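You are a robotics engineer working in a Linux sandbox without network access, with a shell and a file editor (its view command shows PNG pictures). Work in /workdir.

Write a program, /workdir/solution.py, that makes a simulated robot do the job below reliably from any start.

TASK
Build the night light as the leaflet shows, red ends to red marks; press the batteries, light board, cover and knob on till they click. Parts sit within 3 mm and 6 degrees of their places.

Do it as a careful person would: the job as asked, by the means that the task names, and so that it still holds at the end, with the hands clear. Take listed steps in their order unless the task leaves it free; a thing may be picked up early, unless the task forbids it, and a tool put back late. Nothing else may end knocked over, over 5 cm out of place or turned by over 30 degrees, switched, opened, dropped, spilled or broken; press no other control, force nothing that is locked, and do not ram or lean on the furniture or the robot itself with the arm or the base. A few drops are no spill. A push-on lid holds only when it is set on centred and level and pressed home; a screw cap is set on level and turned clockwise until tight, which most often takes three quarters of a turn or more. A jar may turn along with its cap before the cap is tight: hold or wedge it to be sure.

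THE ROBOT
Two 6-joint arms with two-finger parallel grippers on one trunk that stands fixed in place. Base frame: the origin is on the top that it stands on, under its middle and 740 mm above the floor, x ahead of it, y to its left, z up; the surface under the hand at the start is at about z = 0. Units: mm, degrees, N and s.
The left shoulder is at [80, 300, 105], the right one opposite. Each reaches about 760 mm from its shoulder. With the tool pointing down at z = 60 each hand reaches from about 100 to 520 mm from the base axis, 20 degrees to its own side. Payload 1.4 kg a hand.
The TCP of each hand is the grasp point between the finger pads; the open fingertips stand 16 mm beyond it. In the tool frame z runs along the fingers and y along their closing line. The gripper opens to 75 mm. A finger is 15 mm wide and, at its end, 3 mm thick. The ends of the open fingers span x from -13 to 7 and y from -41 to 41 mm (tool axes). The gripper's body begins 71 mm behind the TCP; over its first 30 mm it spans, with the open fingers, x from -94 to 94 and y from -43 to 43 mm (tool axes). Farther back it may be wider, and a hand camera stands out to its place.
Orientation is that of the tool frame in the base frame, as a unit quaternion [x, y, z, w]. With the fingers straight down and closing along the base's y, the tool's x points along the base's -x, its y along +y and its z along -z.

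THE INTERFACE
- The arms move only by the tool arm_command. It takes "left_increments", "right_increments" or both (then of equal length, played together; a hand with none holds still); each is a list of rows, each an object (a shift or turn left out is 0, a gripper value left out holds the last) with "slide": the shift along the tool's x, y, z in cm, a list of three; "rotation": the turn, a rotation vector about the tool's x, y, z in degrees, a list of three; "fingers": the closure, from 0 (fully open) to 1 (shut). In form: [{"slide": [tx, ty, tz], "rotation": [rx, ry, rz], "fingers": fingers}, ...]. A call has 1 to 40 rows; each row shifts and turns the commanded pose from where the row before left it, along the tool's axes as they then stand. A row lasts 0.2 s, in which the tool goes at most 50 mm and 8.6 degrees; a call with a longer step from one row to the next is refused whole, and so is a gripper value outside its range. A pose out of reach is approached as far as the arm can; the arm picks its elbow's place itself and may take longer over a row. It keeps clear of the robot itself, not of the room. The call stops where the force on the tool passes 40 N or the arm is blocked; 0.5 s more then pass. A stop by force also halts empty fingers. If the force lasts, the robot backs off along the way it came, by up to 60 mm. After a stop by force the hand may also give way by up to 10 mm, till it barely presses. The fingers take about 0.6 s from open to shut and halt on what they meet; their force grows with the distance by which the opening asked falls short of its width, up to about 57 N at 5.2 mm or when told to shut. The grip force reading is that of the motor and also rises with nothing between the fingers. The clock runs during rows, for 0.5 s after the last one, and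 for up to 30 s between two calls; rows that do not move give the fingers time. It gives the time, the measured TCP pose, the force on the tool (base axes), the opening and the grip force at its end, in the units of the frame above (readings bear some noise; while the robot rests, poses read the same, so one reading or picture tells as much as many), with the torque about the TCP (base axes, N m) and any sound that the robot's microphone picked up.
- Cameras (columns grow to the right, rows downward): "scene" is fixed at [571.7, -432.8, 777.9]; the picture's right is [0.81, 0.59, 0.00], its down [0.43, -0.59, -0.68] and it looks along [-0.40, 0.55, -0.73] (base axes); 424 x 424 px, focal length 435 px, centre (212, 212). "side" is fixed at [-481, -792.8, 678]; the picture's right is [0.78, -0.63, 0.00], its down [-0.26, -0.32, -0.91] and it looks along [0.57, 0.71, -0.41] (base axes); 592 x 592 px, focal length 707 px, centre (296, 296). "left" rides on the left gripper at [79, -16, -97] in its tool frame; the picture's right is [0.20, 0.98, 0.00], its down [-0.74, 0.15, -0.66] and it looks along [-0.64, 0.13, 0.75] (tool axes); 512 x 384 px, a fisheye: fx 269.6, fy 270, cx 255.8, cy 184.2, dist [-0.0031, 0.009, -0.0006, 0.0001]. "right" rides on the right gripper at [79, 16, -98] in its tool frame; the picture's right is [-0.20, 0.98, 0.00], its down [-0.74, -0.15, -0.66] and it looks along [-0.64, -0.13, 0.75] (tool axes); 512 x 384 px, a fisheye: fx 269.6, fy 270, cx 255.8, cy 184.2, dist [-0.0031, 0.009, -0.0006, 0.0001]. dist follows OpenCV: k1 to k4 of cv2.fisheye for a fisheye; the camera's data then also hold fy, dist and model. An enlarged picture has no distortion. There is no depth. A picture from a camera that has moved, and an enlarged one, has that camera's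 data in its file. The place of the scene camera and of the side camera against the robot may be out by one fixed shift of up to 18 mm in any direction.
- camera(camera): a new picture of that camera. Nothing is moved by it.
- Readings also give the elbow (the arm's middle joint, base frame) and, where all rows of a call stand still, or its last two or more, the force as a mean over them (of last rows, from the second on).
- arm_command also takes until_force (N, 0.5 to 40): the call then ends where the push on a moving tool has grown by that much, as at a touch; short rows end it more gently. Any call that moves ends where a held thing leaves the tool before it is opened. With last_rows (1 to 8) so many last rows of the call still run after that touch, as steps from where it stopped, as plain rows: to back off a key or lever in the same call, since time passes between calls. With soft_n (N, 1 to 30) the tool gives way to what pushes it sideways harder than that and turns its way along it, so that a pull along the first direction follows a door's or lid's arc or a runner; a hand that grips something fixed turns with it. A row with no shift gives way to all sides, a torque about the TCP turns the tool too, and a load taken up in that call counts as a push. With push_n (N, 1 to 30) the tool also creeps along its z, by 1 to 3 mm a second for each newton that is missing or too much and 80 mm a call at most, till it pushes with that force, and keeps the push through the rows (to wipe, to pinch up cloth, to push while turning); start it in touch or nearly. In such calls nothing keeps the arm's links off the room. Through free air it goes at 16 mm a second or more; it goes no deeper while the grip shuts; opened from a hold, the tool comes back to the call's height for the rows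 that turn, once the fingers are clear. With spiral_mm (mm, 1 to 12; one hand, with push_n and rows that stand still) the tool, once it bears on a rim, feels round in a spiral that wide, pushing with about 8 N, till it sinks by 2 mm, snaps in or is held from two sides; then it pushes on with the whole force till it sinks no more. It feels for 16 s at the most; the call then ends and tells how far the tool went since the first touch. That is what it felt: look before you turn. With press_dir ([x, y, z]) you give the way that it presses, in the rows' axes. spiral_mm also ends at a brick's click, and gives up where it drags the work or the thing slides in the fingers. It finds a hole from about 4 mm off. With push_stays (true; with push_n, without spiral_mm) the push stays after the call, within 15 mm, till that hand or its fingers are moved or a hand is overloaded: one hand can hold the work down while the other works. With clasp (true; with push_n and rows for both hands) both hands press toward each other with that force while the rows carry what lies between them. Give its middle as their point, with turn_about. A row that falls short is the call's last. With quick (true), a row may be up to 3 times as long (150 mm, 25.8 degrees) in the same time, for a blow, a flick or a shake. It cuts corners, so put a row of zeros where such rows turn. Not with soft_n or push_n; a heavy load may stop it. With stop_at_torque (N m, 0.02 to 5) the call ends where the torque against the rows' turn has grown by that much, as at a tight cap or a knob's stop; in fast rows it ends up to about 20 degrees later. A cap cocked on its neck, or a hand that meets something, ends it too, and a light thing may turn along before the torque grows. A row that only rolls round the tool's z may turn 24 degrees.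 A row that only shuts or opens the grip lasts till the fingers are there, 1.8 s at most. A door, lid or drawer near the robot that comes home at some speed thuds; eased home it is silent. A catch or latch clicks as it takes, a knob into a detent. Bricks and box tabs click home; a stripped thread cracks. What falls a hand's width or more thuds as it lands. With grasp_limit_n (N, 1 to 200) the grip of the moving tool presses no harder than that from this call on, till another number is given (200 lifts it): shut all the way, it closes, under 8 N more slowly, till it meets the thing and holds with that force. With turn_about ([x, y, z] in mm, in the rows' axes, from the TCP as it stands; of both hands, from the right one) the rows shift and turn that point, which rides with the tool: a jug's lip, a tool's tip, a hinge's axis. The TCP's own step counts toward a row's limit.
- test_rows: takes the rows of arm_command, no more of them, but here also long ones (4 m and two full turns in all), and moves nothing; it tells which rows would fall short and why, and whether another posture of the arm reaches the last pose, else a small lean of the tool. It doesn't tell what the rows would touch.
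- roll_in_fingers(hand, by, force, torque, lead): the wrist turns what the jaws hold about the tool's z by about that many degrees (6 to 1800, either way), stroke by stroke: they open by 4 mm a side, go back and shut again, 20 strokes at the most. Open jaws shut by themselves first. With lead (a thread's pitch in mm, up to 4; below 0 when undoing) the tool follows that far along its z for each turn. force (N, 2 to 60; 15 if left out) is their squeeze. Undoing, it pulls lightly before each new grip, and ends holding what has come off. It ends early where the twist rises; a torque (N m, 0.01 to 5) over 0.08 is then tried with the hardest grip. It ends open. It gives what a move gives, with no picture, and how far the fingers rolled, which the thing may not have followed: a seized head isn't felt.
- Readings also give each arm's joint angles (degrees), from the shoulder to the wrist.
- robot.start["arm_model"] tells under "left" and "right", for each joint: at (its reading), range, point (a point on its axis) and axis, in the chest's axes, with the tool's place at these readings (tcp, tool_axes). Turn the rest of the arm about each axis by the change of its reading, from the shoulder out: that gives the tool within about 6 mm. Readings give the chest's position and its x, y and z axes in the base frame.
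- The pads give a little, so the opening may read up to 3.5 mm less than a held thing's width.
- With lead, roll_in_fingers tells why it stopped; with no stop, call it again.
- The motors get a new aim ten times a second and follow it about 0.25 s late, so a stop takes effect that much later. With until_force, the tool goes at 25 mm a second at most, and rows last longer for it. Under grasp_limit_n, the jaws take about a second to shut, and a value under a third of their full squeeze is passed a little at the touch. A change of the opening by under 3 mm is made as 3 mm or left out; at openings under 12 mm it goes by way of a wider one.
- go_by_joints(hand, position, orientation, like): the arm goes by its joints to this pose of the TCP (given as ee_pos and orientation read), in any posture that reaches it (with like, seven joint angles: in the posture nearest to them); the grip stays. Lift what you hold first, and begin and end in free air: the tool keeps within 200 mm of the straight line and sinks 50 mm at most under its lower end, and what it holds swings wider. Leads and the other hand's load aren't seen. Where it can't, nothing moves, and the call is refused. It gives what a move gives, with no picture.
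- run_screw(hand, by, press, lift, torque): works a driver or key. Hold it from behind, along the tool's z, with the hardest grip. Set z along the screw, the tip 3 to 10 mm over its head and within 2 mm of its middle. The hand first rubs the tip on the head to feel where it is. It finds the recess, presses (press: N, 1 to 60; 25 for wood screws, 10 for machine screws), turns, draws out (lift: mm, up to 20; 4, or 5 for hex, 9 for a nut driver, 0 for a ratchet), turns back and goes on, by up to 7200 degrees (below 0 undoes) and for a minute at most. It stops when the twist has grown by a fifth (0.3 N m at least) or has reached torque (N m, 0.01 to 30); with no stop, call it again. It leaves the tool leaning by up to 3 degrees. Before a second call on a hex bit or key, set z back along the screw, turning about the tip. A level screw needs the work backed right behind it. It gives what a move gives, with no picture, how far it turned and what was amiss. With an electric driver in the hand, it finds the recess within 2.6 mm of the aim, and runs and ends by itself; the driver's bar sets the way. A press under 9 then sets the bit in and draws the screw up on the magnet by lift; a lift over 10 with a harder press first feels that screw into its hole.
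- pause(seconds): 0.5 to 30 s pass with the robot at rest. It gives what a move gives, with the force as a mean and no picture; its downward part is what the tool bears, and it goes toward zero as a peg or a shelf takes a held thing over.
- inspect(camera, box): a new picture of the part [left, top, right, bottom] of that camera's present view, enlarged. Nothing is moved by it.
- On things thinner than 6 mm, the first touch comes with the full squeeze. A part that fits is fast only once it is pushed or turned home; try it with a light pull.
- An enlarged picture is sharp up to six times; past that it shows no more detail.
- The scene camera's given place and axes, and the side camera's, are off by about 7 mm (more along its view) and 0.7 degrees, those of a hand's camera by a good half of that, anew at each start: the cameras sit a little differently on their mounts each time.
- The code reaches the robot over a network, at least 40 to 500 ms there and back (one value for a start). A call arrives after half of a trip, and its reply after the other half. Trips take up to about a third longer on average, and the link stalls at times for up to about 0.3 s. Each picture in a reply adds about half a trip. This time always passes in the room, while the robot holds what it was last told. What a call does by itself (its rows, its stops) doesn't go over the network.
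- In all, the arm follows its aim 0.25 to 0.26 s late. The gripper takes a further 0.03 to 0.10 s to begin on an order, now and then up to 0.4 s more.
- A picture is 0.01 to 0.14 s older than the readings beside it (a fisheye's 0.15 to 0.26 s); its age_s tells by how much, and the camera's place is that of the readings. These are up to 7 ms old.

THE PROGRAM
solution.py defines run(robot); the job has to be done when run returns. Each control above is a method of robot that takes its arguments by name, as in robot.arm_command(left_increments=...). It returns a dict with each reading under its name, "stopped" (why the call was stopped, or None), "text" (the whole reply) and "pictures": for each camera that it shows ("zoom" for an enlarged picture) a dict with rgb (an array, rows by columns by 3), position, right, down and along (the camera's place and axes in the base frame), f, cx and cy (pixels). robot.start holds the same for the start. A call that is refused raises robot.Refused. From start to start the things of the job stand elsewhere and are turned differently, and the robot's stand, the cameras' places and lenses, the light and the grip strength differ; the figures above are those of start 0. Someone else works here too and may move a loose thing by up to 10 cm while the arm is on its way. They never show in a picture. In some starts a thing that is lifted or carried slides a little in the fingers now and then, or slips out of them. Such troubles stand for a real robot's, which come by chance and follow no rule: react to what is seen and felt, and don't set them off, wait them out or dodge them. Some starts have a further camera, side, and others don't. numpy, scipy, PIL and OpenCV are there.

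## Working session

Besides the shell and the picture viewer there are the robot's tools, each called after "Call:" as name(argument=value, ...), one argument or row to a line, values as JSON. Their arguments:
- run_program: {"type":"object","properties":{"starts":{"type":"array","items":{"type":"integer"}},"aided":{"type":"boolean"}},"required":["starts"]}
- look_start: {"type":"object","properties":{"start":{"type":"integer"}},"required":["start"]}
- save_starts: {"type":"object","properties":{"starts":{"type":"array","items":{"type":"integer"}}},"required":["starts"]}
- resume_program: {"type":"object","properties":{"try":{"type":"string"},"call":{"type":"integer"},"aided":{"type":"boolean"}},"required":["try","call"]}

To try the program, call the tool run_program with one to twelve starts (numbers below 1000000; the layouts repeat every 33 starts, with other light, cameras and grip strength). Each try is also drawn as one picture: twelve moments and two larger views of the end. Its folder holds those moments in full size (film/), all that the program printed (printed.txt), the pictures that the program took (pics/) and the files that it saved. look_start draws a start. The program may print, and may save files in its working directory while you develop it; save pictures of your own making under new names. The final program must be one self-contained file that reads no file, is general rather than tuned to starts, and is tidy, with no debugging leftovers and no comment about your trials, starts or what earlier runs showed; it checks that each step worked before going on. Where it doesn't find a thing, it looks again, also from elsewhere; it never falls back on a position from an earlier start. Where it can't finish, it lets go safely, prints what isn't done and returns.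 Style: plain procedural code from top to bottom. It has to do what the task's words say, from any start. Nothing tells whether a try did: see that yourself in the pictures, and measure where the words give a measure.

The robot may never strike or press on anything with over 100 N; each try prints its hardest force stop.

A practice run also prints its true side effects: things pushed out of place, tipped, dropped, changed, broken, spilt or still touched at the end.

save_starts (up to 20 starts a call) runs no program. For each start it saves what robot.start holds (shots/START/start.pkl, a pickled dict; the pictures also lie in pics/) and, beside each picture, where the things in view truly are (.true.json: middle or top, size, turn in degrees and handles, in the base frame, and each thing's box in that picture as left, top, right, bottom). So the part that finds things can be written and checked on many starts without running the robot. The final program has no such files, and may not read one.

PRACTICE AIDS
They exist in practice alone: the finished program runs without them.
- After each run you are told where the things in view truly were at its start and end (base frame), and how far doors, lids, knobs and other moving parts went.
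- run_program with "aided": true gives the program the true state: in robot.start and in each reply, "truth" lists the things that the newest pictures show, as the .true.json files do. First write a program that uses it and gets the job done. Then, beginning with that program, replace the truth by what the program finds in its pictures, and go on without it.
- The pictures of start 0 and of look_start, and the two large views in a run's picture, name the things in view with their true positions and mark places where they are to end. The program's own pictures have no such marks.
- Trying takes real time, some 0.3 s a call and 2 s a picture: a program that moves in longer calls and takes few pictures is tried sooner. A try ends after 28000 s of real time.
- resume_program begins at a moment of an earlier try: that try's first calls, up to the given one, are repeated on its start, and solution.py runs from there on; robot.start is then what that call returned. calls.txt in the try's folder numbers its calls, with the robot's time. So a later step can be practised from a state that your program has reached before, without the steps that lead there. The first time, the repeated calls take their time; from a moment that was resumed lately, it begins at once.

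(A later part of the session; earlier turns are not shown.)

```bash
cd /workdir && cat lib/50_room.py lib/55_motion.py lib/57_looking.py
```

```text
# ---------------------------------------------------------------- keeping clear

def along(T, start, end, radius, count):
    """A row of balls (x, y, z, radius) fixed to the frames T."""
    centres = apply(T, np.linspace(start, end, count))
    return np.concatenate([centres, np.full(centres.shape[:-1] + (1,), float(radius))], -1)


def hand_balls(hand, opening):
    """Balls (x, y, z, radius) that cover the hand, in the tool's frame."""
    finger = ((14, -3.5, 4.5, 1.5, 2), (8, -9, 4, 2.2, 2.5), (2, -14, 3.5, 2.6, 3), (-5, -20, 3, 3.3, 4),
              (-13, -26, 2, 4.4, 5), (-24, -35, 0, 7, 8), (-36, -45, -2, 10, 11), (-52, -80, -5, 14, 17))
    balls = [(x, side * (opening / 2 + y), z, r) for z, x0, x1, y, r in finger for x in np.linspace(x0, x1, 3) for side in (-1, 1)]
    balls += [(x, y, -78, 25) for x in (-76, -44, -12) for y in (-27, 27)] + [(-44, 0, -112, 38), (-44, 0, -145, 38)]
    return np.array(balls + [(x, -SIDE[hand] * y, z, r) for x, y, z, r in ((84, 16, -106, 25), (52, 8, -114, 16), (20, 0, -120, 18))])


def load_balls(name, grip):
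    """Small balls along the edges of a held thing, in the tool's frame."""
    points = MODELS[name]["points"]
    low, high = points.min(0), points.max(0)
    grid = box(*(np.linspace(a, b, 2 + int((b - a) / 35)) for a, b in zip(low, high)))
    return np.c_[apply(grip, grid), np.ones(len(grid))]


def body_balls(job, hand, q, balls):
    """At the joint angles q: the balls of the upper arm, and those of the rest of the arm with the given tool balls."""
    upper, fore, wrist, housing, tool = true_frames(arm_errors(job, hand), q, hand)
    centres = apply(tool, balls[:, :3])
    outer = [np.concatenate([centres, np.broadcast_to(balls[:, 3:], centres.shape[:-1] + (1,))], -1),
             along(wrist, (0, 0, 0), (-25, 0, WRIST), 55, 2), along(fore, (-45, 0, 20), (-10, 0, FORE - 50), 48, 5)]
    return along(upper, (0, 0, 0), (0, 0, UPPER), 48, 6), np.concatenate(outer, -2)


def robot_balls(job, hand, parked=False):
    """Balls that cover the other arm, the pole between the arms and their feet."""
    other = OTHER[hand]
    q, balls, berth = job["arms"][other]["q"], hand_balls(other, job["arms"][other]["opening"]), 0
    if not holds_out(job, other):
        q, balls, berth = PARKED[other] if parked else q, hand_balls(other, 75)[36:], 16
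    pole = [along(np.eye(4), (0, 0, 20), (0, 0, 60), 58, 2), along(np.eye(4), (-15, 0, 80), (-165, 0, 600), 36, 14)]
    feet = [along(FOOT[h], (0, 0, -80), (0, 0, -20), 50, 3) for h in SIDE]
    return np.vstack([np.vstack(body_balls(job, other, q, balls)) + (0, 0, 0, berth), *pole, *feet])


def surroundings(job, hand, without=None, parked=False):
    """What an arm has to keep clear of, without one thing if so told, and with the other arm where it is or parked."""
    shapes = [(BULK[name], T) for name, T in thing_poses(job).items() if name != without] + [(PLATE, FOOT[h] @ shift(z=-105)) for h in SIDE]
    planes = [model["planes"] @ inv(T) for model, T in shapes]
    unknown = [name for name in BULK if name not in (*thing_poses(job), "rest", *(arm["holds"] for arm in job["arms"].values()))]
    floor = max([BULK[name]["points"][:, 2].max() + 8 for name in unknown], default=0.0)
    starts = np.cumsum([0] + [len(p) for p in planes])
    return {"planes": np.vstack(planes).astype(np.float32), "balls": robot_balls(job, hand, parked),
            "first": np.concatenate([start + model["first"] for start, (model, _) in zip(starts, shapes)]),
            "bounds": ConvexHull(job["known ground"]).equations, "floor": floor}


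def clearance(job, hand, q, balls, room):
    """Least distance between the arm and the room at each of the joint angles q."""
    upper, outer = body_balls(job, hand, q, balls)
    centres, radii, n = outer[..., :3], outer[..., 3], len(balls)
    outside = centres.astype(np.float32) @ room["planes"][:, :3].T + room["planes"][:, 3]
    free = np.maximum.reduceat(outside, room["first"], axis=-1).min(-1)
    free = np.minimum(free, WALL_GAP - (centres[..., :2] @ room["bounds"][:, :2].T + room["bounds"][:, 2]).max(-1))
    free = np.minimum(free, centres[..., 2] - np.minimum(room["floor"], 140 + np.maximum(centres[..., 0] - 60, 0)) + 1.5 * (radii < 3.5))
    squares = np.sum(centres ** 2, -1)[..., None] + np.sum(room["balls"][:, :3] ** 2, -1) - 2 * centres @ room["balls"][:, :3].T
    free = np.minimum(free, (np.sqrt(np.abs(squares)) - room["balls"][:, 3]).min(-1))
    own = length(centres[..., :n, None, :] - upper[..., None, :, :3]) - upper[..., None, :, 3]
    free[..., :n] = np.minimum(free[..., :n], own.min(-1))
    return (free - radii).min(-1)


PLATE = model_of([(box((-40, 40), (-102, 102), (0, 12)), "dark")])
OTHER = {"left": "right", "right": "left"}
WALL_GAP = 175.0


def escape(job, hand, q, balls, room):
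    """Small steps that lead from the joint angles q out of a narrow place."""
    steps, free = [q], clearance(job, hand, q[None], balls, room)[0]
    while free < 24 and len(steps) < 14:
        tool = frames(steps[-1], hand)[-1]
        out = UP - tool[:3, 2]
        ways = np.vstack([UP, -tool[:3, 2], out, job["random"].normal(0.4 * out, 1, (100, 3))])
        turns = job["random"].normal(0, 1.2, (len(ways), 6)) * (0, 0, 0, 1, 1, 1) * (np.arange(len(ways)) > 2)[:, None]
        ways = 9 * ways / length(ways)[:, None]
        q = solve_joints(shift(*ways.T) @ tool @ nudge(turns), hand)
        after = clearance(job, hand, q, balls, room)
        fit = (joint_room(q) > min(1.5, joint_room(steps[-1]))) & (after > free - 0.5)
        if not fit.any():
            break
        best = np.where(fit, after + 0.15 * ways @ out, -np.inf).argmax()
        steps, free = steps + [q[best]], after[best]
    return steps


def route(job, hand, goal, balls, room):
    """Joint angles to pass on the way to the goal, or None where no clear way is found."""
    out, into = (escape(job, hand, q, balls, room) for q in (job["arms"][hand]["q"], goal))
    stops = way_between(job, hand, out[-1], into[-1], balls, room)
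    return stops and out[1:] + stops + into[-2::-1]


def way_between(job, hand, start, goal, balls, room):
    """Grow a tree of clear moves from either end till the two meet, then cut the corners."""
    random, ends = job["random"], clearance(job, hand, np.array([start, goal]), balls, room)

    def toward(a, b, margin):
        """The clear part of the straight way from a to b, and whether that is all of it."""
        q = np.linspace(a, b, 2 + int(np.abs((b - a) * JOINT_TRAVEL).sum() / 16))
        near = [end - 1.0 + 0.08 * np.abs((q - p) * JOINT_TRAVEL).sum(-1) for end, p in zip(ends, (start, goal))]
        need = np.minimum(margin, np.minimum(*near))
        for k in range(1, len(q), 12):
            blocked = clearance(job, hand, q[k:k + 12], balls, room) < need[k:k + 12]
            if blocked.any():
                return q[:k + blocked.argmax()], False
        return q, True

    def nearest(tree, q):
        return tree[length((np.array([way[-1] for way in tree]) - q) * JOINT_TRAVEL).argmin()]

    trees, aim = ([[start]], [[goal]]), goal
    for n, margin in enumerate(np.linspace(22, 12, 700)):
        way = nearest(trees[n % 2], aim)
        clear, _ = toward(way[-1], aim, margin)
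        way = way + [clear[len(clear) * 3 // 4]]
        other = nearest(trees[1 - n % 2], way[-1])
        if toward(way[-1], other[-1], margin)[1]:
            break
        trees[n % 2].append(way)
        aim = start + random.uniform(-0.2, 1.2, 6) * (goal - start) + random.normal(0, 1, 6) * random.uniform(4, 30)
        aim = np.clip(aim + random.uniform(0, 1) * (PARKED[hand] - aim) * (0, 1, 1, 1, 1, 0), *(JOINT_RANGE + [[3], [-3]]))
    else:
        return None
    stops = way + other[::-1] if n % 2 == 0 else other + way[::-1]
    for _ in range(3):
        points = [q for a, b in zip(stops, stops[1:]) for q in np.linspace(a, b, 3, endpoint=False)][::-1]
        stops = stops[-1:]
        while points:
            last = next((k for k in range(len(points) - 1, 0, -1) if toward(stops[-1], points[k], margin)[1]), 0)
            stops, points = stops + [points[last]], points[last + 1:]
        if len(stops) == 2:
            return [goal]
    return stops[-2::-1]


JOINT_TRAVEL = np.array([6.5, 6.5, 6.0, 4.5, 3.0, 2.0])
PARKED = {hand: np.array([8 * side, -35, 88, 80, 0, 0]) for hand, side in SIDE.items()}


# ---------------------------------------------------------------- moving

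FRICTION = 0.18
STIFFNESS = np.array([80, 80, 80, 10, 10, 10])


class Trouble(Exception):
    """The job cannot be finished."""


class Setback(Exception):
    """A step did not work; it is to be planned anew."""


def read_pose(reply, hand):
    return pose(Rotation.from_quat(reply[hand + "_orientation"]).as_matrix(), reply[hand + "_ee_pos"])


def take_readings(job, reply):
    for hand, arm in job["arms"].items():
        arm["read"] = read_pose(reply, hand)
        arm["q"] = solve_joints(arm["read"], hand)
        arm["opening"] = reply[hand + "_opening"]
        arm["force"] = np.array(reply.get(hand + "_mean force", reply[hand + "_force"]))
    heard = str(reply.get("heard"))
    job["clicks"] += ("snap" in heard or "click" in heard) - ("pop" in heard)


def send(job, hand, joints, opening=None, **options):
    """Command the arm through these joint angles. Gives why it stopped, or None."""
    arm = job["arms"][hand]
    poses = frames(np.vstack([arm["aim"], joints]), hand)[-1]
    rows = [{"slide": (step[:3] / 10).tolist(), "rotation": step[3:].tolist()} for step in gap(poses[:-1], poses[1:]).round(6)]
    if opening is not None:
        rows[0]["fingers"] = float(np.clip(1 - opening / 75, 0, 1))
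    for k in range(0, len(rows), 40):
        reply = job["robot"].arm_command(**{hand + "_increments": rows[k:k + 40]}, **options)
        take_readings(job, reply)
        arm["aim"] = arm["q"] if reply["stopped"] else joints[min(k + 40, len(rows)) - 1]
        SAY(job, '  STOPPED', reply["stopped"], arm["opening"], only=reply["stopped"])
        if arm["holds"] and arm["opening"] < 0.4 * arm["width"]:
            name, arm["holds"] = arm["holds"], None
            job["last seen"][name] = held_pose(job, hand)[:3, 3]
            forget(job, name)
            raise Setback("the " + name + " slipped out of the fingers")
        if reply["stopped"]:
            return reply["stopped"]
    return None


def learn_droop(arm, moved):
    """In free air a joint trails its aim by its droop, and by its friction in the way that it moved."""
    lag = arm["aim"] - arm["q"]
    droop = arm["droop"] + 0.6 * ramp(np.abs(moved), 0.1, 0.3) * (lag - FRICTION * np.sign(moved) - arm["droop"])
    arm["droop"] = np.clip(np.clip(droop, lag - 1.5 * FRICTION, lag + 1.5 * FRICTION), -2.5, 2.5)


def glide(job, hand, goal, stride=10.0, free=True, opening=None, **options):
    """Move the tool straight to a true pose, by at most stride mm a row."""
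    arm, start = job["arms"][hand], tool_pose(job, hand)
    step, before = gap(start, goal), arm["q"]
    count = int(max(length(step[:3]) / stride, length(step[3:]) / 3)) + 1
    path = true_joints(arm_errors(job, hand), start @ nudge(step * np.arange(1, count + 1)[:, None] / count), hand)
    path += arm["droop"] + FRICTION * np.clip((path - before) / 0.25, -1, 1)
    lead = np.linspace(arm["aim"], path[0], 2 + int(np.abs(path[0] - arm["aim"]).max() / 3))[1:-1]
    stopped = send(job, hand, np.vstack([lead, path, path[-1], path[-1]]), opening, **options)
    if free and not stopped:
        learn_droop(arm, arm["q"] - before)
    return stopped


def settle(job, hand, goal, within=0.7, point=(0, 0, 0), tries=5):
    """Steer by the readings until a point of the tool is where it is at the true pose goal."""
    for _ in range(tries):
        miss = gap(tool_pose(job, hand) @ shift(*point), goal @ shift(*point))
        if length(miss[:3]) < within and length(miss[3:]) < 0.8:
            return True
        glide(job, hand, goal)
    SAY(job, '    unsettled', miss)
    return False


def swing(job, hand, stops, stride=35.0, **options):
    """Move by the joints through these stops. Tells whether the arm got there."""
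    arm, joints = job["arms"][hand], []
    q = arm["aim"]
    for stop in np.array(stops) + arm["droop"]:
        path = frames(np.linspace(q, stop, 41), hand)[-1]
        steps = gap(path[:-1], path[1:])
        count = int(1.5 * 40 * max(length(steps[:, :3]).max() / stride, length(steps[:, 3:]).max() / 8)) + 1
        ease = np.arange(1, count + 1) / count
        joints += list(q + (stop - q) * (ease ** 2 * (3 - 2 * ease))[:, None])
        moved, q = stop - q, stop
    if send(job, hand, np.array(joints + joints[-1:]), **options):
        return False
    if np.abs(arm["aim"] - arm["q"]).max() > 4:
        arm["aim"] = arm["q"]
        return False
    learn_droop(arm, moved / 5)
    return True


def arm_balls(job, hand, opening=None):
    """Balls that cover a hand and what it holds."""
    arm = job["arms"][hand]
    balls = hand_balls(hand, max(arm["opening"], opening or 0))
    return np.vstack([balls, load_balls(arm["holds"], arm["grip"])]) if arm["holds"] else balls


def travel(job, hand, goal, opening=None):
    """Go round whatever is in the way to the joint angles goal. Tells whether the arm got there."""
    for _ in range(3):
        stops = route(job, hand, goal, arm_balls(job, hand, opening), surroundings(job, hand))
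        if stops and swing(job, hand, stops, 25.0 if job["arms"][hand]["holds"] else 40.0, opening=opening):
            return True
    return False


def park(job, hand):
    return holds_out(job, hand) or length(job["arms"][hand]["q"] - PARKED[hand]) < 3 or travel(job, hand, PARKED[hand])


def set_fingers(job, hand, opening, **options):
    send(job, hand, [job["arms"][hand]["aim"]] * 3, opening, **options)


def yielding(job, hand, force, point):
    """By how many degrees the aims of the joints must lead them to press with this force at a point of the tool."""
    places = (frames(job["arms"][hand]["q"] + 0.01 * np.eye(7, 6, -1), hand)[-1] @ shift(*point))[:, :3, 3]
    levers = (places[1:] - places[0]) / np.radians(0.01) / 1000
    return np.degrees(levers @ force / STIFFNESS)


# ---------------------------------------------------------------- looking with a hand's camera

def zoom(job, hand, points, rim=10.0):
    """An enlarged picture that holds these points of the camera's frame, as far as they are in view."""
    lens = job["arms"][hand]["lens"]
    uv = project(lens, points)
    low, high = np.clip(uv.min(0) - rim, 0, lens["size"]), np.clip(uv.max(0) + rim, 0, lens["size"])
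    side = np.clip(max(high - low), 56, 300)
    corner = np.clip((low + high - side) / 2, 0, lens["size"] - side)
    reply = job["robot"].inspect(camera=hand, box=[int(v) for v in (*corner, *(corner + side))])
    pic = prepare(reply["pictures"]["zoom"], job["arms"][hand]["tone"])
    pic["hand"] = model_of(hand_solids(job["arms"][hand]["opening"])), inv(job["arms"][hand]["mount"])
    return pic


def in_sight(job, hand, pic, but):
    """The shapes that the hand's camera may show, in its frame, save the named ones."""
    arm, back = job["arms"][hand], inv(camera_pose(job, hand))
    things = {name: back @ T for name, T in thing_poses(job).items()}
    if arm["holds"]:
        things[arm["holds"]] = inv(arm["mount"]) @ arm["grip"]
    scene = [pic["hand"]]
    for name, T in things.items():
        uv = project(pic, apply(T, BULK[name]["points"]))
        if name not in but and T[2, 3] > 0 and (uv.max(0) > 0).all() and (uv.min(0) < pic["size"]).all():
            scene.append((MODELS[name], T))
    return scene


def pixel_doubt(pic, model, T, doubt):
    """By how many pixels the outline may be off."""
    corners = box(*zip(model["points"].min(0), model["points"].max(0)))
    moves = apply(T @ nudge(np.linalg.cholesky(doubt).T), corners)
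    return float(np.median(length(length(project(pic, moves) - project(pic, apply(T, corners))).T)))


def fit_near(pic, model, T, doubt, others):
    """Fit a shape that is expected at T."""
    off = pixel_doubt(pic, model, T, doubt)
    wide = doubt * 4 + spread(0.5, 0.3)
    fits = [fit_pose(pic, model, T, wide, others, reaches=(14, 10, 8, 5, 4, 3) if off > 3 else (8, 6, 4, 3))]
    if off > 6 or fits[0]["share"] < 0.7:
        start = match_colours(pic, model, T, others, min(3 * off + 10, 150))[1]
        fits.append(fit_pose(pic, model, start, wide, others, T, (18, 14, 10, 8, 5, 4, 3, 3)))
    return max(fits, key=lambda fit: fit["share"] * fit["count"] ** 0.3)


def sighted(fit):
    return fit["share"] > 0.55 and fit["count"] >= 20


def shape_of(job, name):
    """What a thing is told by, and the names of all that this takes in. Panels throw shadows that look like the cover's slots."""
    if name == "rack":
        return whole(job, name), [part for part in MODELS if anchor_of(job, part)[0] == name]
    shaded = name == "cover" and any(anchor_of(job, panel)[0] == name for panel in PANELS)
    return PLAIN_COVER if shaded else MODELS[name], [name]


def observe(job, hand, name):
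    """Look at a thing where it is expected and take in what is seen. Tells whether it was there, or close by."""
    renew_left_over(job, hand)
    T, slopes = predict(job, hand, name, job["state"])
    doubt = slopes @ job["doubt"] @ slopes.T + play_of(job, name)
    model, parts = shape_of(job, name)
    pic = zoom(job, hand, apply(T, model["points"]), 8 + 2 * pixel_doubt(job["arms"][hand]["lens"], model, T, doubt))
    others = in_sight(job, hand, pic, parts)
    fit = fit_near(pic, model, T, doubt, others)
    seen = sighted(fit) and believe(job, hand, name, fit, 30)
    if sighted(fit) and not seen and name in job["anchors"]:
        SAY(job, '  MOVED?', name, fit["oddness"])
        loosen(job, name, 15, 10)
        seen = believe(job, hand, name, fit)
    TRACE(job, "observe" if seen else "UNSEEN", model, pic, T, fit, others, name)
    return seen


def between_pads(grip, meant):
    """The pose nearest to grip that a thing taken at the pose meant can have: it can only slide and turn on the pads."""
    return PAD @ nudge(gap(PAD, grip @ inv(meant) @ PAD) * (1, 0, 1, 0, 1, 0)) @ inv(PAD) @ meant


def observe_held(job, hand):
    """See how a thing sits in the fingers. A panel shows edge-on, so its plane is taken from the pads."""
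    arm = job["arms"][hand]
    name, grip = arm["holds"], between_pads(arm["grip"], arm["meant"])
    T, slopes = inv(arm["mount"]) @ grip, gap(grip, PAD @ nudge(0.01 * np.eye(6)) @ inv(PAD) @ grip).T / 0.01
    pic = zoom(job, hand, apply(T, MODELS[name]["points"]), 16)
    others, give, needed = in_sight(job, hand, pic, [name]), 0.1 if name in PANELS else 0.4, 0.5
    for mm, degrees in ((1.5, 1), (4, 2.5)):
        doubt = slopes @ spread((mm, give, mm), (1.5 * give, degrees, 1.5 * give)) @ slopes.T
        fit = fit_near(pic, MODELS[name], T, doubt, others)
        TRACE(job, "held", MODELS[name], pic, T, fit, others, name)
        seen = arm["mount"] @ fit["pose"]
        if fit["share"] > needed and fit["count"] >= 15 and length(gap(grip, seen)[:3]) < 14:
            arm["grip"] = between_pads(seen, arm["meant"]) if name in PANELS else seen
            if fit["share"] > 0.65:
                break
        needed = max(fit["share"] + 0.12, 0.55)


def find_mount(job, hand):
    """Find where the camera truly sits on the hand from the outline of the fingers at three openings."""
    arm = job["arms"][hand]
    T, doubt = inv(arm["mount"]), spread(4.5, 0.4)
    for opening in (45, 15, 75):
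        set_fingers(job, hand, opening)
        pic = zoom(job, hand, apply(T, box((-20, 6), (-opening / 2 - 12, opening / 2 + 12), (-35, 16))), 18)
        model, _ = pic["hand"]
        body = [(model_of([(box((-94, 20), (-80, 80), (-92, -50)), "dark")]), T)]
        fit = fit_pose(pic, model, T, doubt, body, reaches=(40, 30, 20, 14, 8, 5, 4, 3))
        TRACE(job, "mount", model, pic, T, fit, body, "hand")
        if fit["share"] > 0.7:
            T, doubt = fit["pose"], fit["doubt"] + spread(0.1, 0.02)
    arm["mount"] = inv(T)
    return doubt[0, 0] < 1


def view_quality(job, hand, q, points, distance):
    """From 0 to 1: how well the hand's camera shows each point from each of the joint angles q."""
    arm = job["arms"][hand]
    camera = true_frames(arm_errors(job, hand), q, hand)[-1] @ arm["mount"]
    local = apply(inv(camera), points)
    uv, far = project(arm["lens"], local), length(local)
    framed = ramp(uv[..., 1], 8, 30) * ramp(uv[..., 1], 165, 140) * ramp(np.abs(uv[..., 0] - 256), 235, 190)
    if arm["holds"]:
        grid = np.stack(np.meshgrid(*(np.arange(0, n, 8) for n in arm["lens"]["size"])), -1)
        met = cast_rays(BULK[arm["holds"]], inv(arm["mount"]) @ arm["grip"], rays(arm["lens"], grid).reshape(-1, 3))[1]
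        framed *= sample((met < 0).reshape(grid.shape[:2]).astype(np.float32), uv / 8)
    steep = ramp((camera[:, 2, 3:] - points[:, 2]) / far, 0.35, 0.7)
    return framed * steep / (1 + ((far - distance) / distance) ** 2 * np.where(far > distance, 2.0, 4.0))


def choose_view(job, hand, points, weights, distance, unlike=None):
    """Go where the hand's camera shows most of the weighted points. Gives how well it shows each, or None."""
    arm, random = job["arms"][hand], job["random"]
    count = 5000
    targets = points[random.choice(len(points), count, p=weights / weights.sum())]
    aims = turn(Z, random.uniform(-180, 180, count)) @ turn(X, random.uniform(0, 55, count)) @ turn(Z, random.uniform(-180, 180, count))
    cameras = shift(*targets.T) @ aims @ DOWN @ shift(z=-distance * random.uniform(0.7, 1.8, count)) @ turn(X, -21)
    q = np.vstack([true_joints(arm_errors(job, hand), cameras @ inv(arm["mount"]), hand),
                   random.uniform((-110, -55, 40, 20, -35, -100), (110, 45, 140, 84, 35, 100), (count, 6))])
    q = q[joint_room(q) > 4]
    score = view_quality(job, hand, q, targets[:150], distance).mean(1) / (1 + length((q - arm["q"]) * JOINT_TRAVEL) / 1500)
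    if unlike is not None:
        eyes = (frames(q, hand)[-1] @ arm["mount"])[:, :3, 3]
        score *= ramp(length(eyes - unlike), 40, 140)
    room, balls = surroundings(job, hand), arm_balls(job, hand)
    order, tries = np.argsort(-score)[:min(1500, np.count_nonzero(score))], 0
    for some in np.split(order, range(100, len(order), 100)):
        for k in some[clearance(job, hand, q[some], balls, room) > 25][:2]:
            if travel(job, hand, q[k]):
                return view_quality(job, hand, q[k][None], points, distance)[0]
            tries += 1
        if tries > 4:
            break
    return None
```

```bash
cd /workdir && cat lib/58_search.py lib/60_grips.py
```

```text
# ---------------------------------------------------------------- finding things

# What gives a thing away from afar: the colours of a patch, its middle in the thing's frame, and its size.
MARKS = {"base": (("dark",), (0, 0, 16), 32), "cover": (("wood",), (0, 0, 32), 32), "rack": (tuple(PANELS.values()), (0, 0, 45), 32),
         "rest": (("brown",), (0, 0, 3), 20), **{name: (("cell",), (-7, 0, 0), 6) for name in BATTERIES},
         "board": (("red",), (-33, 0, 14), 6), "knob": (("dark",), (0, 0, 10), 7)}
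GROUND = box(np.arange(-160, 801, 40), np.arange(-840, 841, 40), (0,))
FROM_FOOT = {hand: length(GROUND[:, :2] - FOOT[hand][:2, 3]) for hand in SIDE}


def mask_known(job, hand, pic, without=()):
    """Mark the pixels that show the robot or a known thing, so that nothing is sought there."""
    camera, arm = camera_pose(job, hand), job["arms"][hand]
    uv = np.stack(np.meshgrid(*(np.arange(0, n, 4) + 1.5 for n in pic["size"])), -1)
    directions = rays(pic, uv).reshape(-1, 3)
    scene = [pic["hand"]] + [(BULK[name], inv(camera) @ T) for name, T in thing_poses(job).items() if name not in without]
    scene += [(PLATE, inv(camera) @ FOOT[h] @ shift(z=-105)) for h in SIDE]
    scene += [(BULK[arm["holds"]], inv(arm["mount"]) @ arm["grip"])] if arm["holds"] else []
    hidden = colours_along(scene, directions)[1] >= 0
    upper, outer = body_balls(job, hand, arm["q"], np.zeros((0, 4)))
    balls = np.vstack([robot_balls(job, hand), upper, outer[2:]])
    centres = apply(inv(camera), balls[:, :3])
    hidden |= (directions @ centres.T > np.sqrt(np.maximum(np.sum(centres ** 2, 1) - (0.85 * balls[:, 3]) ** 2, 0))).any(1)
    hidden |= directions[:, 2] < 0.55
    hidden = cv2.dilate(hidden.reshape(uv.shape[:2]).astype(np.float32), np.ones((3, 3)))
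    pic["open"] = 1 - cv2.resize(hidden, pic["rgb"].shape[1::-1], interpolation=cv2.INTER_NEAREST)


def overview(job, hand):
    pic = prepare(job["robot"].camera(camera=hand)["pictures"][hand], job["arms"][hand]["tone"])
    pic["hand"] = model_of(hand_solids(job["arms"][hand]["opening"])), inv(job["arms"][hand]["mount"])
    return pic


def marks_in(job, hand, pic, name):
    """Where the picture shows something like a thing: the score of the match and the pose on the table, best first."""
    (colours, middle, size), camera = MARKS[name], camera_pose(job, hand)
    cell, height = max(2.5, size / 4), height_of(job, name) + middle[2]
    x, y = np.meshgrid(np.arange(-180, 820, cell), np.arange(-860, 860, cell))
    points = np.stack([x, y, 0 * x + height], -1)
    uv = project(pic, apply(inv(camera), points))
    seen = inside(pic, uv) * sample(pic["open"], uv)
    like = seen * sample(sum(colour_map(pic, NAMES.index(colour), 1) for colour in colours), uv)
    near, far = (cv2.GaussianBlur(like, (0, 0), k * size / cell) / (cv2.GaussianBlur(seen, (0, 0), k * size / cell) + 0.1) for k in (1, 2.5))
    clear = (near - far) * (length(points - camera[:3, 3]) < 800)
    peaks = (clear == cv2.dilate(clear, np.ones((7, 7)))) & (clear > 0.06)
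    model, others, marks = whole(job, name), in_sight(job, hand, pic, [name]), []
    turns = turn(Z, np.arange(0, 1 if name == "knob" else 360, 15)) @ shift(*-np.array(middle))
    for point in points[peaks][np.argsort(-clear[peaks])[:12 if name == "knob" else 4]]:
        reach = (4 + 0.6 * size) * pic["f"] / length(point - camera[:3, 3])
        matches = [match_colours(pic, model, T, others, reach) for T in inv(camera) @ shift(*point) @ turns]
        best = int(np.argmax([score for score, _ in matches]))
        ray = camera[:3, :3] @ apply(matches[best][1], middle)
        marks.append((matches[best][0], shift(*camera[:3, 3] + ray * (height - camera[2, 3]) / ray[2]) @ turns[best]))
    return sorted(marks, key=lambda mark: -mark[0])


def height_of(job, name):
    """How high the origin of a loose thing's frame is over the table."""
    return 7.4 if name in BATTERIES else PLACES[name][1][2, 3] if name == "cover" and "base" in job["fitted"] else 0.0


def lying_doubt(name, mm, degrees):
    """Covariance of a thing that lies somewhere on the table; a battery's end may be propped up, and a panel may lean."""
    if name in PANELS:
        return spread(mm, degrees)
    if name in BATTERIES:
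        return spread((mm, mm, 1.2), (0.2, 3, degrees))
    return spread((mm, mm, 0.3), (0.25, 0.25, 0.1 if name == "knob" else degrees))


def make_out(job, hand, name, guesses):
    """Take a closer look at what may be a thing at one of these poses. Tells whether it is; then it is known from now on."""
    model, back = whole(job, name), inv(camera_pose(job, hand))
    pic = zoom(job, hand, apply(back @ guesses[0], model["points"]), 14)
    others, fits = in_sight(job, hand, pic, [name]), []
    corners = apply(back @ guesses[0], BULK[name]["points"])
    hidden = colours_along(others, corners / length(corners)[:, None])[0] < length(corners) - 30
    if np.mean(inside(pic, project(pic, corners)) & ~hidden) < (0.5 if name in PANELS else 0.8):
        return False
    for guess in guesses:
        expect(job, name, guess, lying_doubt(name, 8, 6))
        T, slopes = predict(job, hand, name, job["state"])
        fit = fit_near(pic, model, T, slopes @ job["doubt"] @ slopes.T, others)
        fits.append({**fit, "match": match_colours(pic, model, fit["pose"], others, 2)[0], "guess": guess})
    fit = max(fits, key=lambda fit: fit["share"] * fit["match"])
    expect(job, name, fit["guess"], lying_doubt(name, 60, 30))
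    found = sighted(fit) and fit["share"] > 0.7 and fit["match"] > 0.2 and believe(job, hand, name, fit)
    TRACE(job, "found %.2f %s" % (fit["match"], found), model, pic, back @ fit["guess"], fit, others, name)
    if found:
        job["known ground"] = np.vstack([job["known ground"], thing_pose(job, name)[:2, 3]])
    else:
        forget(job, name)
    return found


def spot_panel(job, hand, pic, name):
    """Poses, however tilted, at which a picture seems to show a fallen panel, best first."""
    camera, random, corners = camera_pose(job, hand), job["random"], BULK[name]["points"]
    mask_known(job, hand, pic, [other for other in MODELS if other != "leaflet"])
    grid = np.stack(np.meshgrid(*(np.arange(0, n, 4) for n in pic["size"])), -1)
    depth = colours_along(in_sight(job, hand, pic, [name]), rays(pic, grid).reshape(-1, 3))[0]
    depth = np.minimum(depth, 2000).reshape(grid.shape[:2]).astype(np.float32)
    evidence = (2 * colour_map(pic, NAMES.index(PANELS[name]), 1) - 1) * pic["open"]
    face = box(np.arange(-56, 57, 8), (0,), np.arange(3, 128, 8))
    face = face[(face[:, 2] < panel_top(name, face[:, 0])) & ((face[:, 2] > TAB) | (np.abs(face[:, 0]) < 30))]

    def scores(poses):
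        P = apply(inv(camera) @ poses, face)
        uv, far, lowest = project(pic, P), length(P), apply(poses, corners)[..., 2].min(1)
        facing = np.abs(np.sum(P * (poses[:, None, :3, 1] @ camera[:3, :3]), -1)) / far + 0.05
        shown = inside(pic, uv) & (sample(depth, uv / 4) > far - 6)
        agreement = np.mean(shown * sample(evidence, uv) * facing * (300 / far) ** 2, 1)
        return agreement * ramp(lowest, -25, -3) * ramp(lowest, 300, 0)

    weights, count = np.maximum(sample(cv2.blur(evidence, (5, 5)), grid), 0).ravel().astype(float) ** 3, 4000
    if weights.sum() < 4:
        return []
    tilts = np.where(random.random(count) < 0.3, 90, random.uniform(0, 90, count))
    poses = turn(Z, random.uniform(-180, 180, count)) @ turn(X, tilts) @ turn(Y, random.uniform(-180, 180, count) * random.integers(0, 2, count))
    poses = poses @ shift(*-face[random.integers(len(face), size=count)].T)
    heights = random.choice((0, 0, 6, 19, 42), count) - apply(poses, corners)[..., 2].min(1)
    directions = rays(pic, grid.reshape(-1, 2)[random.choice(len(weights), count, p=weights / weights.sum())]) @ camera[:3, :3].T
    poses = shift(*(camera[:3, 3] + directions * ((heights - camera[2, 3]) / np.minimum(directions[:, 2], -0.05))[:, None]).T) @ poses
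    first, middle, found = scores(poses), shift(*face.mean(0)), []
    for _ in range(4):
        best = poses[np.argsort(-first)[:4]]
        for n in range(12):
            steps = nudge(random.normal(0, 1, (150, 6)) * np.repeat((7, 9), 3) * 0.8 ** n)
            best = np.vstack([best[:1], best[random.integers(len(best), size=150)] @ middle @ steps @ inv(middle)])
            best = best[np.argsort(-scores(best))[:8]]
        found.append((scores(best)[0], best[0]))
        first[np.abs(poses[:, :3, 1] @ poses[first.argmax(), :3, 1]) > 0.9] = -1
    SAY(job, '  panel', name, [(round(float(s), 2), T[:3, 3].round(), T[:3, 1].round(2)) for s, T in found])
    return [T for score, T in sorted(found, key=lambda match: -match[0]) if score > 0.1]


def see_panel(job, hand, pic, name):
    """Find a fallen panel in a hand's picture, and make sure of its pose from elsewhere."""
    guesses = spot_panel(job, hand, pic, name)
    if guesses and make_out(job, hand, name, guesses):
        if not any(look_at(job, hand, name, 230, camera_pose(job, hand)[:3, 3]) for _ in range(2)):
            forget(job, name)


def see_leaflet(job, hand, pic):
    """Find the leaflet in a hand's picture, or make its place more certain."""
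    mask_known(job, hand, pic, ["leaflet"])
    camera = camera_pose(job, hand)
    if "leaflet" in job["anchors"]:
        T, score = refine_leaflet(pic, inv(camera) @ thing_pose(job, "leaflet"), 18.0, 5.0, job["random"])
    else:
        T, score = spot_leaflet(pic, camera, job["random"])
    SAY(job, '  leaflet', hand, '%.2f' % score, (camera @ T)[:3, 3])
    if score < 0.65:
        return False
    if "leaflet" not in job["anchors"]:
        place_leaflet(job, camera @ T)
    return believe(job, hand, "leaflet", {"pose": T, "step": np.zeros(6), "noise": spread(6, 1.5)})


def place_leaflet(job, T):
    expect(job, "leaflet", shift(*T[:2, 3]) @ turn(Z, np.degrees(np.arctan2(T[1, 0], T[0, 0]))), lying_doubt("leaflet", 25, 4))
    job["known ground"] = np.vstack([job["known ground"], T[:2, 3]])


def find_leaflet(job):
    """Try the fixed cameras for the leaflet."""
    for camera in ("scene", "side"):
        if camera in job["robot"].start["pictures"] and "leaflet" not in job["anchors"]:
            pic = prepare(job["robot"].camera(camera=camera)["pictures"][camera])
            T, score = spot_leaflet(pic, pic["camera"], job["random"])
            SAY(job, '  leaflet', camera, '%.2f' % score, (pic["camera"] @ T)[:3, 3])
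            if score > 0.65:
                place_leaflet(job, pic["camera"] @ T)


def around(spot, radius):
    return np.exp(-0.5 * (length(GROUND[:, :2] - spot[:2]) / radius) ** 2)


def likely_ground(job):
    """Weights for where things may lie: within reach, and in front of the leaflet."""
    weights = ramp(np.minimum(*FROM_FOOT.values()), 760, 450) * ramp(GROUND[:, 0], -200, 100)
    if "leaflet" in job["anchors"]:
        leaflet = thing_pose(job, "leaflet")
        x, y, _ = apply(inv(leaflet), GROUND).T
        weights *= (0.03 + around(apply(leaflet, (0, -330, 0)), 280)) * ((np.abs(x) > 220) | (y < -110))
    return weights + 1e-6


def search(job, names, last_seen=None, looks=20):
    """Look over the table from place after place till the things are found. Tells whether they were."""
    weights = {name: likely_ground(job) * (1 if last_seen is None else 0.003 + around(last_seen, 80)) for name in names}
    for _ in range(looks):
        missing = [name for name in names if name not in job["anchors"]]
        if not missing:
            break
        wanted = sum(weights[name] / weights[name].sum() for name in missing)
        hand = max(SIDE, key=lambda h: wanted @ ramp(FROM_FOOT[h], 750, 300) * job["random"].uniform(0.6, 1))
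        park(job, OTHER[hand])
        aimed = choose_view(job, hand, GROUND, wanted, 400 if last_seen is None else 300)
        if aimed is None:
            continue
        renew_left_over(job, hand)
        pic = overview(job, hand)
        for name in missing:
            weights[name] *= 1 - 0.4 * aimed
            if name == "leaflet":
                see_leaflet(job, hand, pic)
                continue
            if name in PANELS:
                see_panel(job, hand, pic, name)
                continue
            mask_known(job, hand, pic, ["rest"])
            local, size = apply(inv(camera_pose(job, hand)), GROUND), 10 + MARKS[name][2]
            uv = project(pic, local)
            shown = inside(pic, uv, size) * sample(cv2.erode(pic["open"], np.ones((size, size))), uv[None])[0]
            weights[name] *= 1 - 0.8 * shown * ramp(length(local), 800, 500)
            for score, guess in marks_in(job, hand, pic, name)[:2]:
                SAY(job, '  mark', name, guess[:2, 3], '%.2f' % score)
                if score > 0.2 and make_out(job, hand, name, guess @ turn(Z, (0,) if name == "knob" else (0, -12, 12, 180, 168, 192))):
                    break
                weights[name] *= 1 + MARKS[name][2] / 7 * ramp(score, 0.1, 0.3) * around(guess[:3, 3], 60)
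    return all(name in job["anchors"] for name in names)


def look_at(job, hand, name, distance=230, unlike=None):
    """Go where the hand's camera shows a known thing, and observe it."""
    points = MODELS[name]["points"]
    corners = apply(thing_pose(job, name), box(*zip(points.min(0), points.max(0))))
    if choose_view(job, hand, corners, np.ones(8), distance, unlike) is None:
        return False
    if name == "leaflet":
        renew_left_over(job, hand)
        return see_leaflet(job, hand, overview(job, hand))
    return observe(job, hand, name)


def nearer_hand(T):
    return "left" if T[1, 3] > 0 else "right"


def survey(job):
    """Find all the things on the table."""
    find_leaflet(job)
    if not search(job, ["leaflet"]):
        raise Trouble("the leaflet was not found")
    search(job, [name for name in MARKS if name != "rest"])
    search(job, ["rest"], looks=4)
    any(look_at(job, nearer_hand(thing_pose(job, "leaflet")), "leaflet", 450) for _ in range(3))


# ---------------------------------------------------------------- choosing a grip

def grip_pose(x, y, tip, heading, pitch):
    """The tool in a part's frame: fingertips down to the height tip over (x, y), pitched about their closing line."""
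    tool = turn(Z, heading) @ DOWN @ turn(Y, pitch)
    lowest = apply(tool, [(-5, 0, 16), (6, 0, 16), (-17, 0, 2)])[:, 2].min()
    pad = apply(tool, (0, 0, 11))
    return shift(x - pad[0], y - pad[1], tip - lowest) @ tool


def grips_from(side, spots, pitches, steepest=35):
    """Grips on the side of a part that is up in the frame side: the tool's pose in the part's frame, the way out from there,
    the width, a cost, and whether the part can be fitted so."""
    return [{"tool": side @ grip_pose(x, y, tip, heading, pitch), "out": side[:3, 2], "width": width,
             "cost": cost + 0.4 * abs(pitch) + 0.01 * pitch ** 2, "fits": fits and abs(pitch) <= steepest}
            for x, y, tip, heading, width, cost, fits in spots for pitch in pitches]


def panel_grips(name):
    """A panel is fitted by its top. One that has fallen may be taken by a side or the foot, or, lying flat, by two edges."""
    tips = {"wave": ((0, 32), (30, 32)), "hill": ((35, 55),), "mountain": ((0, 78), (36, 76)),
            "sun": ((0, 105), (20, 96), (28, 96), (50, 66))}[name]
    spots = [(x, 0, tip, 0, 4.0, abs(x) * 0.3, True) for offset, tip in tips for x in sorted({offset, -offset})]
    grips, coarse = grips_from(np.eye(4), spots, np.arange(-75, 76, 5.0), 75), np.arange(-60, 61, 15.0)
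    for way in (-1, 1):
        spots = [(-way * z, 0, 40, 0, 4.0, -15, False) for z in (25, panel_top(name, 60) - 12)]
        grips += grips_from(turn(Y, 90 * way), spots, coarse)
    grips += grips_from(turn(Y, 180), [(x, 0, tip, 0, 4.0, 0, False) for x, tip in ((0, -20), (-48, -34), (48, -34))], coarse)
    spans = [(0, 3.5, 90, 60.0), (0, 7, 90, 60.0)]
    for x in {"wave": (0, -45, 45), "hill": (0, -38, 38), "mountain": (), "sun": (-51, 51)}[name]:
        foot, top = TAB * (abs(x) > 30), panel_top(name, x + np.arange(-5, 6)).max()
        spans.append((x, (foot + top) / 2, 0, top - foot))
    spots = [(x, z, tip, heading + flip, width, 30 + 5 * tip + 0.2 * abs(x), False)
             for x, z, heading, width in spans for flip in (0, 180) for tip in (-1, -2.5)]
    return grips + grips_from(turn(X, 90), spots, (-45, -30, -15, 0, 15, 30, 45))


def grips_of(name):
    if name in PANELS:
        return panel_grips(name)
    if name in BATTERIES:
        spots = [(x, 0, -5.3, heading, 14.2, abs(x) * 2, x == 0) for x in (0, -12, 12) for heading in (0, 180)]
        spots += [(0, 0, -5.3, heading, 50.0, 30, False) for heading in (90, -90)]
    elif name == "board":
        spots = [(x, 0, 6.5, heading, 36.0, abs(x), abs(x) < 15) for x in (0, -10, 10, -30, 30) for heading in (0, 180)]
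    elif name == "cover":
        spots = [(x, 19, 33.5, heading, 49.4, abs(x), abs(x) < 15) for x in (0, -12, 12, -25, 25) for heading in (0, 180)]
    else:
        spots = [(0, 0, 4.0, 0, 21.8, 0, True)]
    return grips_from(np.eye(4), spots, np.arange(-60, 36, 5.0))


def stances_of(name, purpose):
    """How the hand may be turned about a part to "take", "fit" or "lay" it: the turns, what they add to its height, their costs.

    A turn either leaves the part as it looks, or leans it by what it will put up with."""
    spins = np.arange(0, 360, 15) if name == "knob" else (0, 180) if name in PANELS else (0,)
    if name in PANELS:
        leans, lift, cost = (0, -2.5, 2.5), 0.0, 8.0
    elif name in BATTERIES:
        leans, lift, cost = (0, -10, 10, -20, 20, -30, 30), 0.17 * (purpose == "take"), 1.0
    else:
        leans, lift, cost = (0, -6, 6, -12, 12) if purpose == "take" and name == "board" else (0,), 0.25, 4.0
    spins, leans = (v.ravel() for v in np.meshgrid(spins, leans))
    return turn(Z, spins) @ turn(X, leans), lift * np.abs(leans), cost * np.abs(leans)


GRIPS = {name: grips_of(name) for name in PLACES}
RISE = {"first battery": 38, "second battery": 38, "board": 30, "cover": 55, "knob": 28, **{name: 20 for name in PANELS}}
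PLAY = {"take": 12, "fit": 7, "lay": 8}
UNFIT = -2000.0
REGRIP = {name: -250.0 if name in PANELS else -70.0 for name in PLACES}


def rate_grips(job, hand, name, where, grips, purpose):
    """How well the hand gets to each grip on the part at the pose where, out of it, and straight up from there.

    Gives for each grip a score (UNFIT where it does not, very low where the fingertips brush something on their way in),
    and the turn, the lift and the way out of its best stance."""
    turns, lifts, costs = stances_of(name, purpose)
    tools = shift(z=lifts) @ where @ turns @ np.array([grip["tool"] for grip in grips])[:, None]
    ups = outs = np.broadcast_to(UP, tools.shape[:2] + (3,))
    if name in PANELS and purpose == "take":
        outs = np.einsum("sij,gj->gsi", (where @ turns)[:, :3, :3], [grip["out"] for grip in grips])
    ways = RISE[name] * np.array([0 * ups, 0.5 * outs, outs, ups])
    q = true_joints(arm_errors(job, hand), shift(*np.moveaxis(ways, -1, 0)) @ tools, hand)
    reach = joint_room(q).min(0)
    score = np.full(reach.shape, UNFIT)
    room = surroundings(job, hand, name, parked=True)
    widths = np.array([grip["width"] for grip in grips])[:, None]
    for width in np.unique(widths):
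        fit = (widths == width) & (reach > 1.5)
        if fit.any():
            balls = hand_balls(hand, min(75, width + PLAY[purpose]))
            free, wide = (clearance(job, hand, q[:, fit], some, room).min(0) for some in (balls, balls[30:]))
            merit = 3 * np.minimum(wide, 12) + 4 * np.minimum(reach[fit], 8) + 5 * np.minimum(free, 1)
            brushes = (free > -4) & (wide > -0.5) & (purpose == "take")
            score[fit] = np.where(free > -0.5, merit, np.where(brushes, merit - 300 + 30 * free, UNFIT))
    best = (score - costs).argmax(1)
    return (score - costs).max(1), turns[best], lifts[best], outs[np.arange(len(grips)), best]


def rate_held(job, hand, where, purpose):
    """How well the hand brings the part that it holds to the pose where, and how the part is then turned."""
    arm = job["arms"][hand]
    scores, turns, *_ = rate_grips(job, hand, arm["holds"], where, [{"tool": inv(arm["grip"]), "width": arm["width"]}], purpose)
    return scores[0], turns[0]


def best_pick(job, name, where, fit_scores):
    """The best way to take a part from the pose where. fit_scores rates, for each hand that may, every grip at the part's place."""
    picks = []
    for hand, later in fit_scores.items():
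        scores, turns, lifts, outs = rate_grips(job, hand, name, where, GRIPS[name], "take")
        scores += np.maximum(later, REGRIP[name]) - [grip["cost"] for grip in GRIPS[name]]
        k = scores.argmax()
        picks.append({"hand": hand, "grip": GRIPS[name][k], "turn": turns[k], "lift": lifts[k], "out": outs[k],
                      "score": scores[k], "direct": later[k] > REGRIP[name]})
    return max(picks, key=lambda pick: pick["score"])


def rate_place(job, name):
    fits = [grip["fits"] for grip in GRIPS[name]]
    return {hand: np.where(fits, rate_grips(job, hand, name, place_of(job, name), GRIPS[name], "fit")[0], UNFIT) for hand in SIDE}


def choose_halt(job, hand):
    """A free spot on the table where the hand can lay the part that it holds, to take it anew: its pose there, and the turn."""
    name = job["arms"][hand]["holds"]
    random, fit_scores, room = job["random"], rate_place(job, name), surroundings(job, hand)
    spots = GROUND + random.uniform(-20, 20, GROUND.shape) * (1, 1, 0)
    free = np.maximum.reduceat((spots + (0, 0, 5)) @ room["planes"][:, :3].T + room["planes"][:, 3], room["first"], axis=1).min(1)
    free = np.minimum(free, length(spots[:, :2]) - 60) - length(BULK[name]["points"][:, :2]).max()
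    fitter = max(SIDE, key=lambda h: fit_scores[h].max())
    weights = ramp(free, 0, 50) * ((spots[:, :2] @ room["bounds"][:, :2].T + room["bounds"][:, 2]).max(1) < 20) * (spots[:, 0] > 60)
    weights = weights * np.prod([ramp(FROM_FOOT[h], 120, 220) * ramp(FROM_FOOT[h], 540, 380) for h in (hand, fitter)], 0)
    best = UNFIT / 2, None, None
    for n, spot in enumerate(spots[random.choice(len(spots), 150, p=(weights + 1e-9) / (weights + 1e-9).sum())]):
        T = shift(*spot[:2], height_of(job, name)) @ turn(Z, random.uniform(-180, 180))
        score, like = rate_held(job, hand, T, "lay")
        if score > 0 and weights.max() > 0:
            score += best_pick(job, name, T, fit_scores)["score"] - 0.03 * length(spot - tool_pose(job, hand)[:3, 3])
            best = max(best, (score, T, like), key=lambda halt: halt[0])
        if best[0] > 200 - 2 * n:
            break
    return best[1:]


def choose_meeting(job, giver):
    """Joint angles at which a hand can hold out its panel in mid-air, and how the other hand then takes it."""
    arm, random, taker = job["arms"][giver], job["random"], OTHER[giver]
    name, count = arm["holds"], 4000
    fit_scores = {taker: rate_place(job, name)[taker]}
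    poses = shift(*random.uniform((150, -120, 160), (450, 120, 360), (count, 3)).T)
    poses[:, :3, :3] = Rotation.from_quat(random.normal(0, 1, (count, 4))).as_matrix()
    q = true_joints(arm_errors(job, giver), poses @ inv(arm["grip"]), giver)
    poses, q = poses[joint_room(q) > 8], q[joint_room(q) > 8]
    clear = clearance(job, giver, q, arm_balls(job, giver), surroundings(job, giver, parked=True)) > 40
    best = None, {"score": UNFIT / 2}
    for T, joints in zip(poses[clear][:40], q[clear]):
        meeting = {**job, "anchors": {**job["anchors"], name: T}, "arms": {**job["arms"], giver: {**arm, "q": joints}}}
        best = max(best, (joints, best_pick(meeting, name, T, fit_scores)), key=lambda plan: plan[1]["score"])
    return best
```

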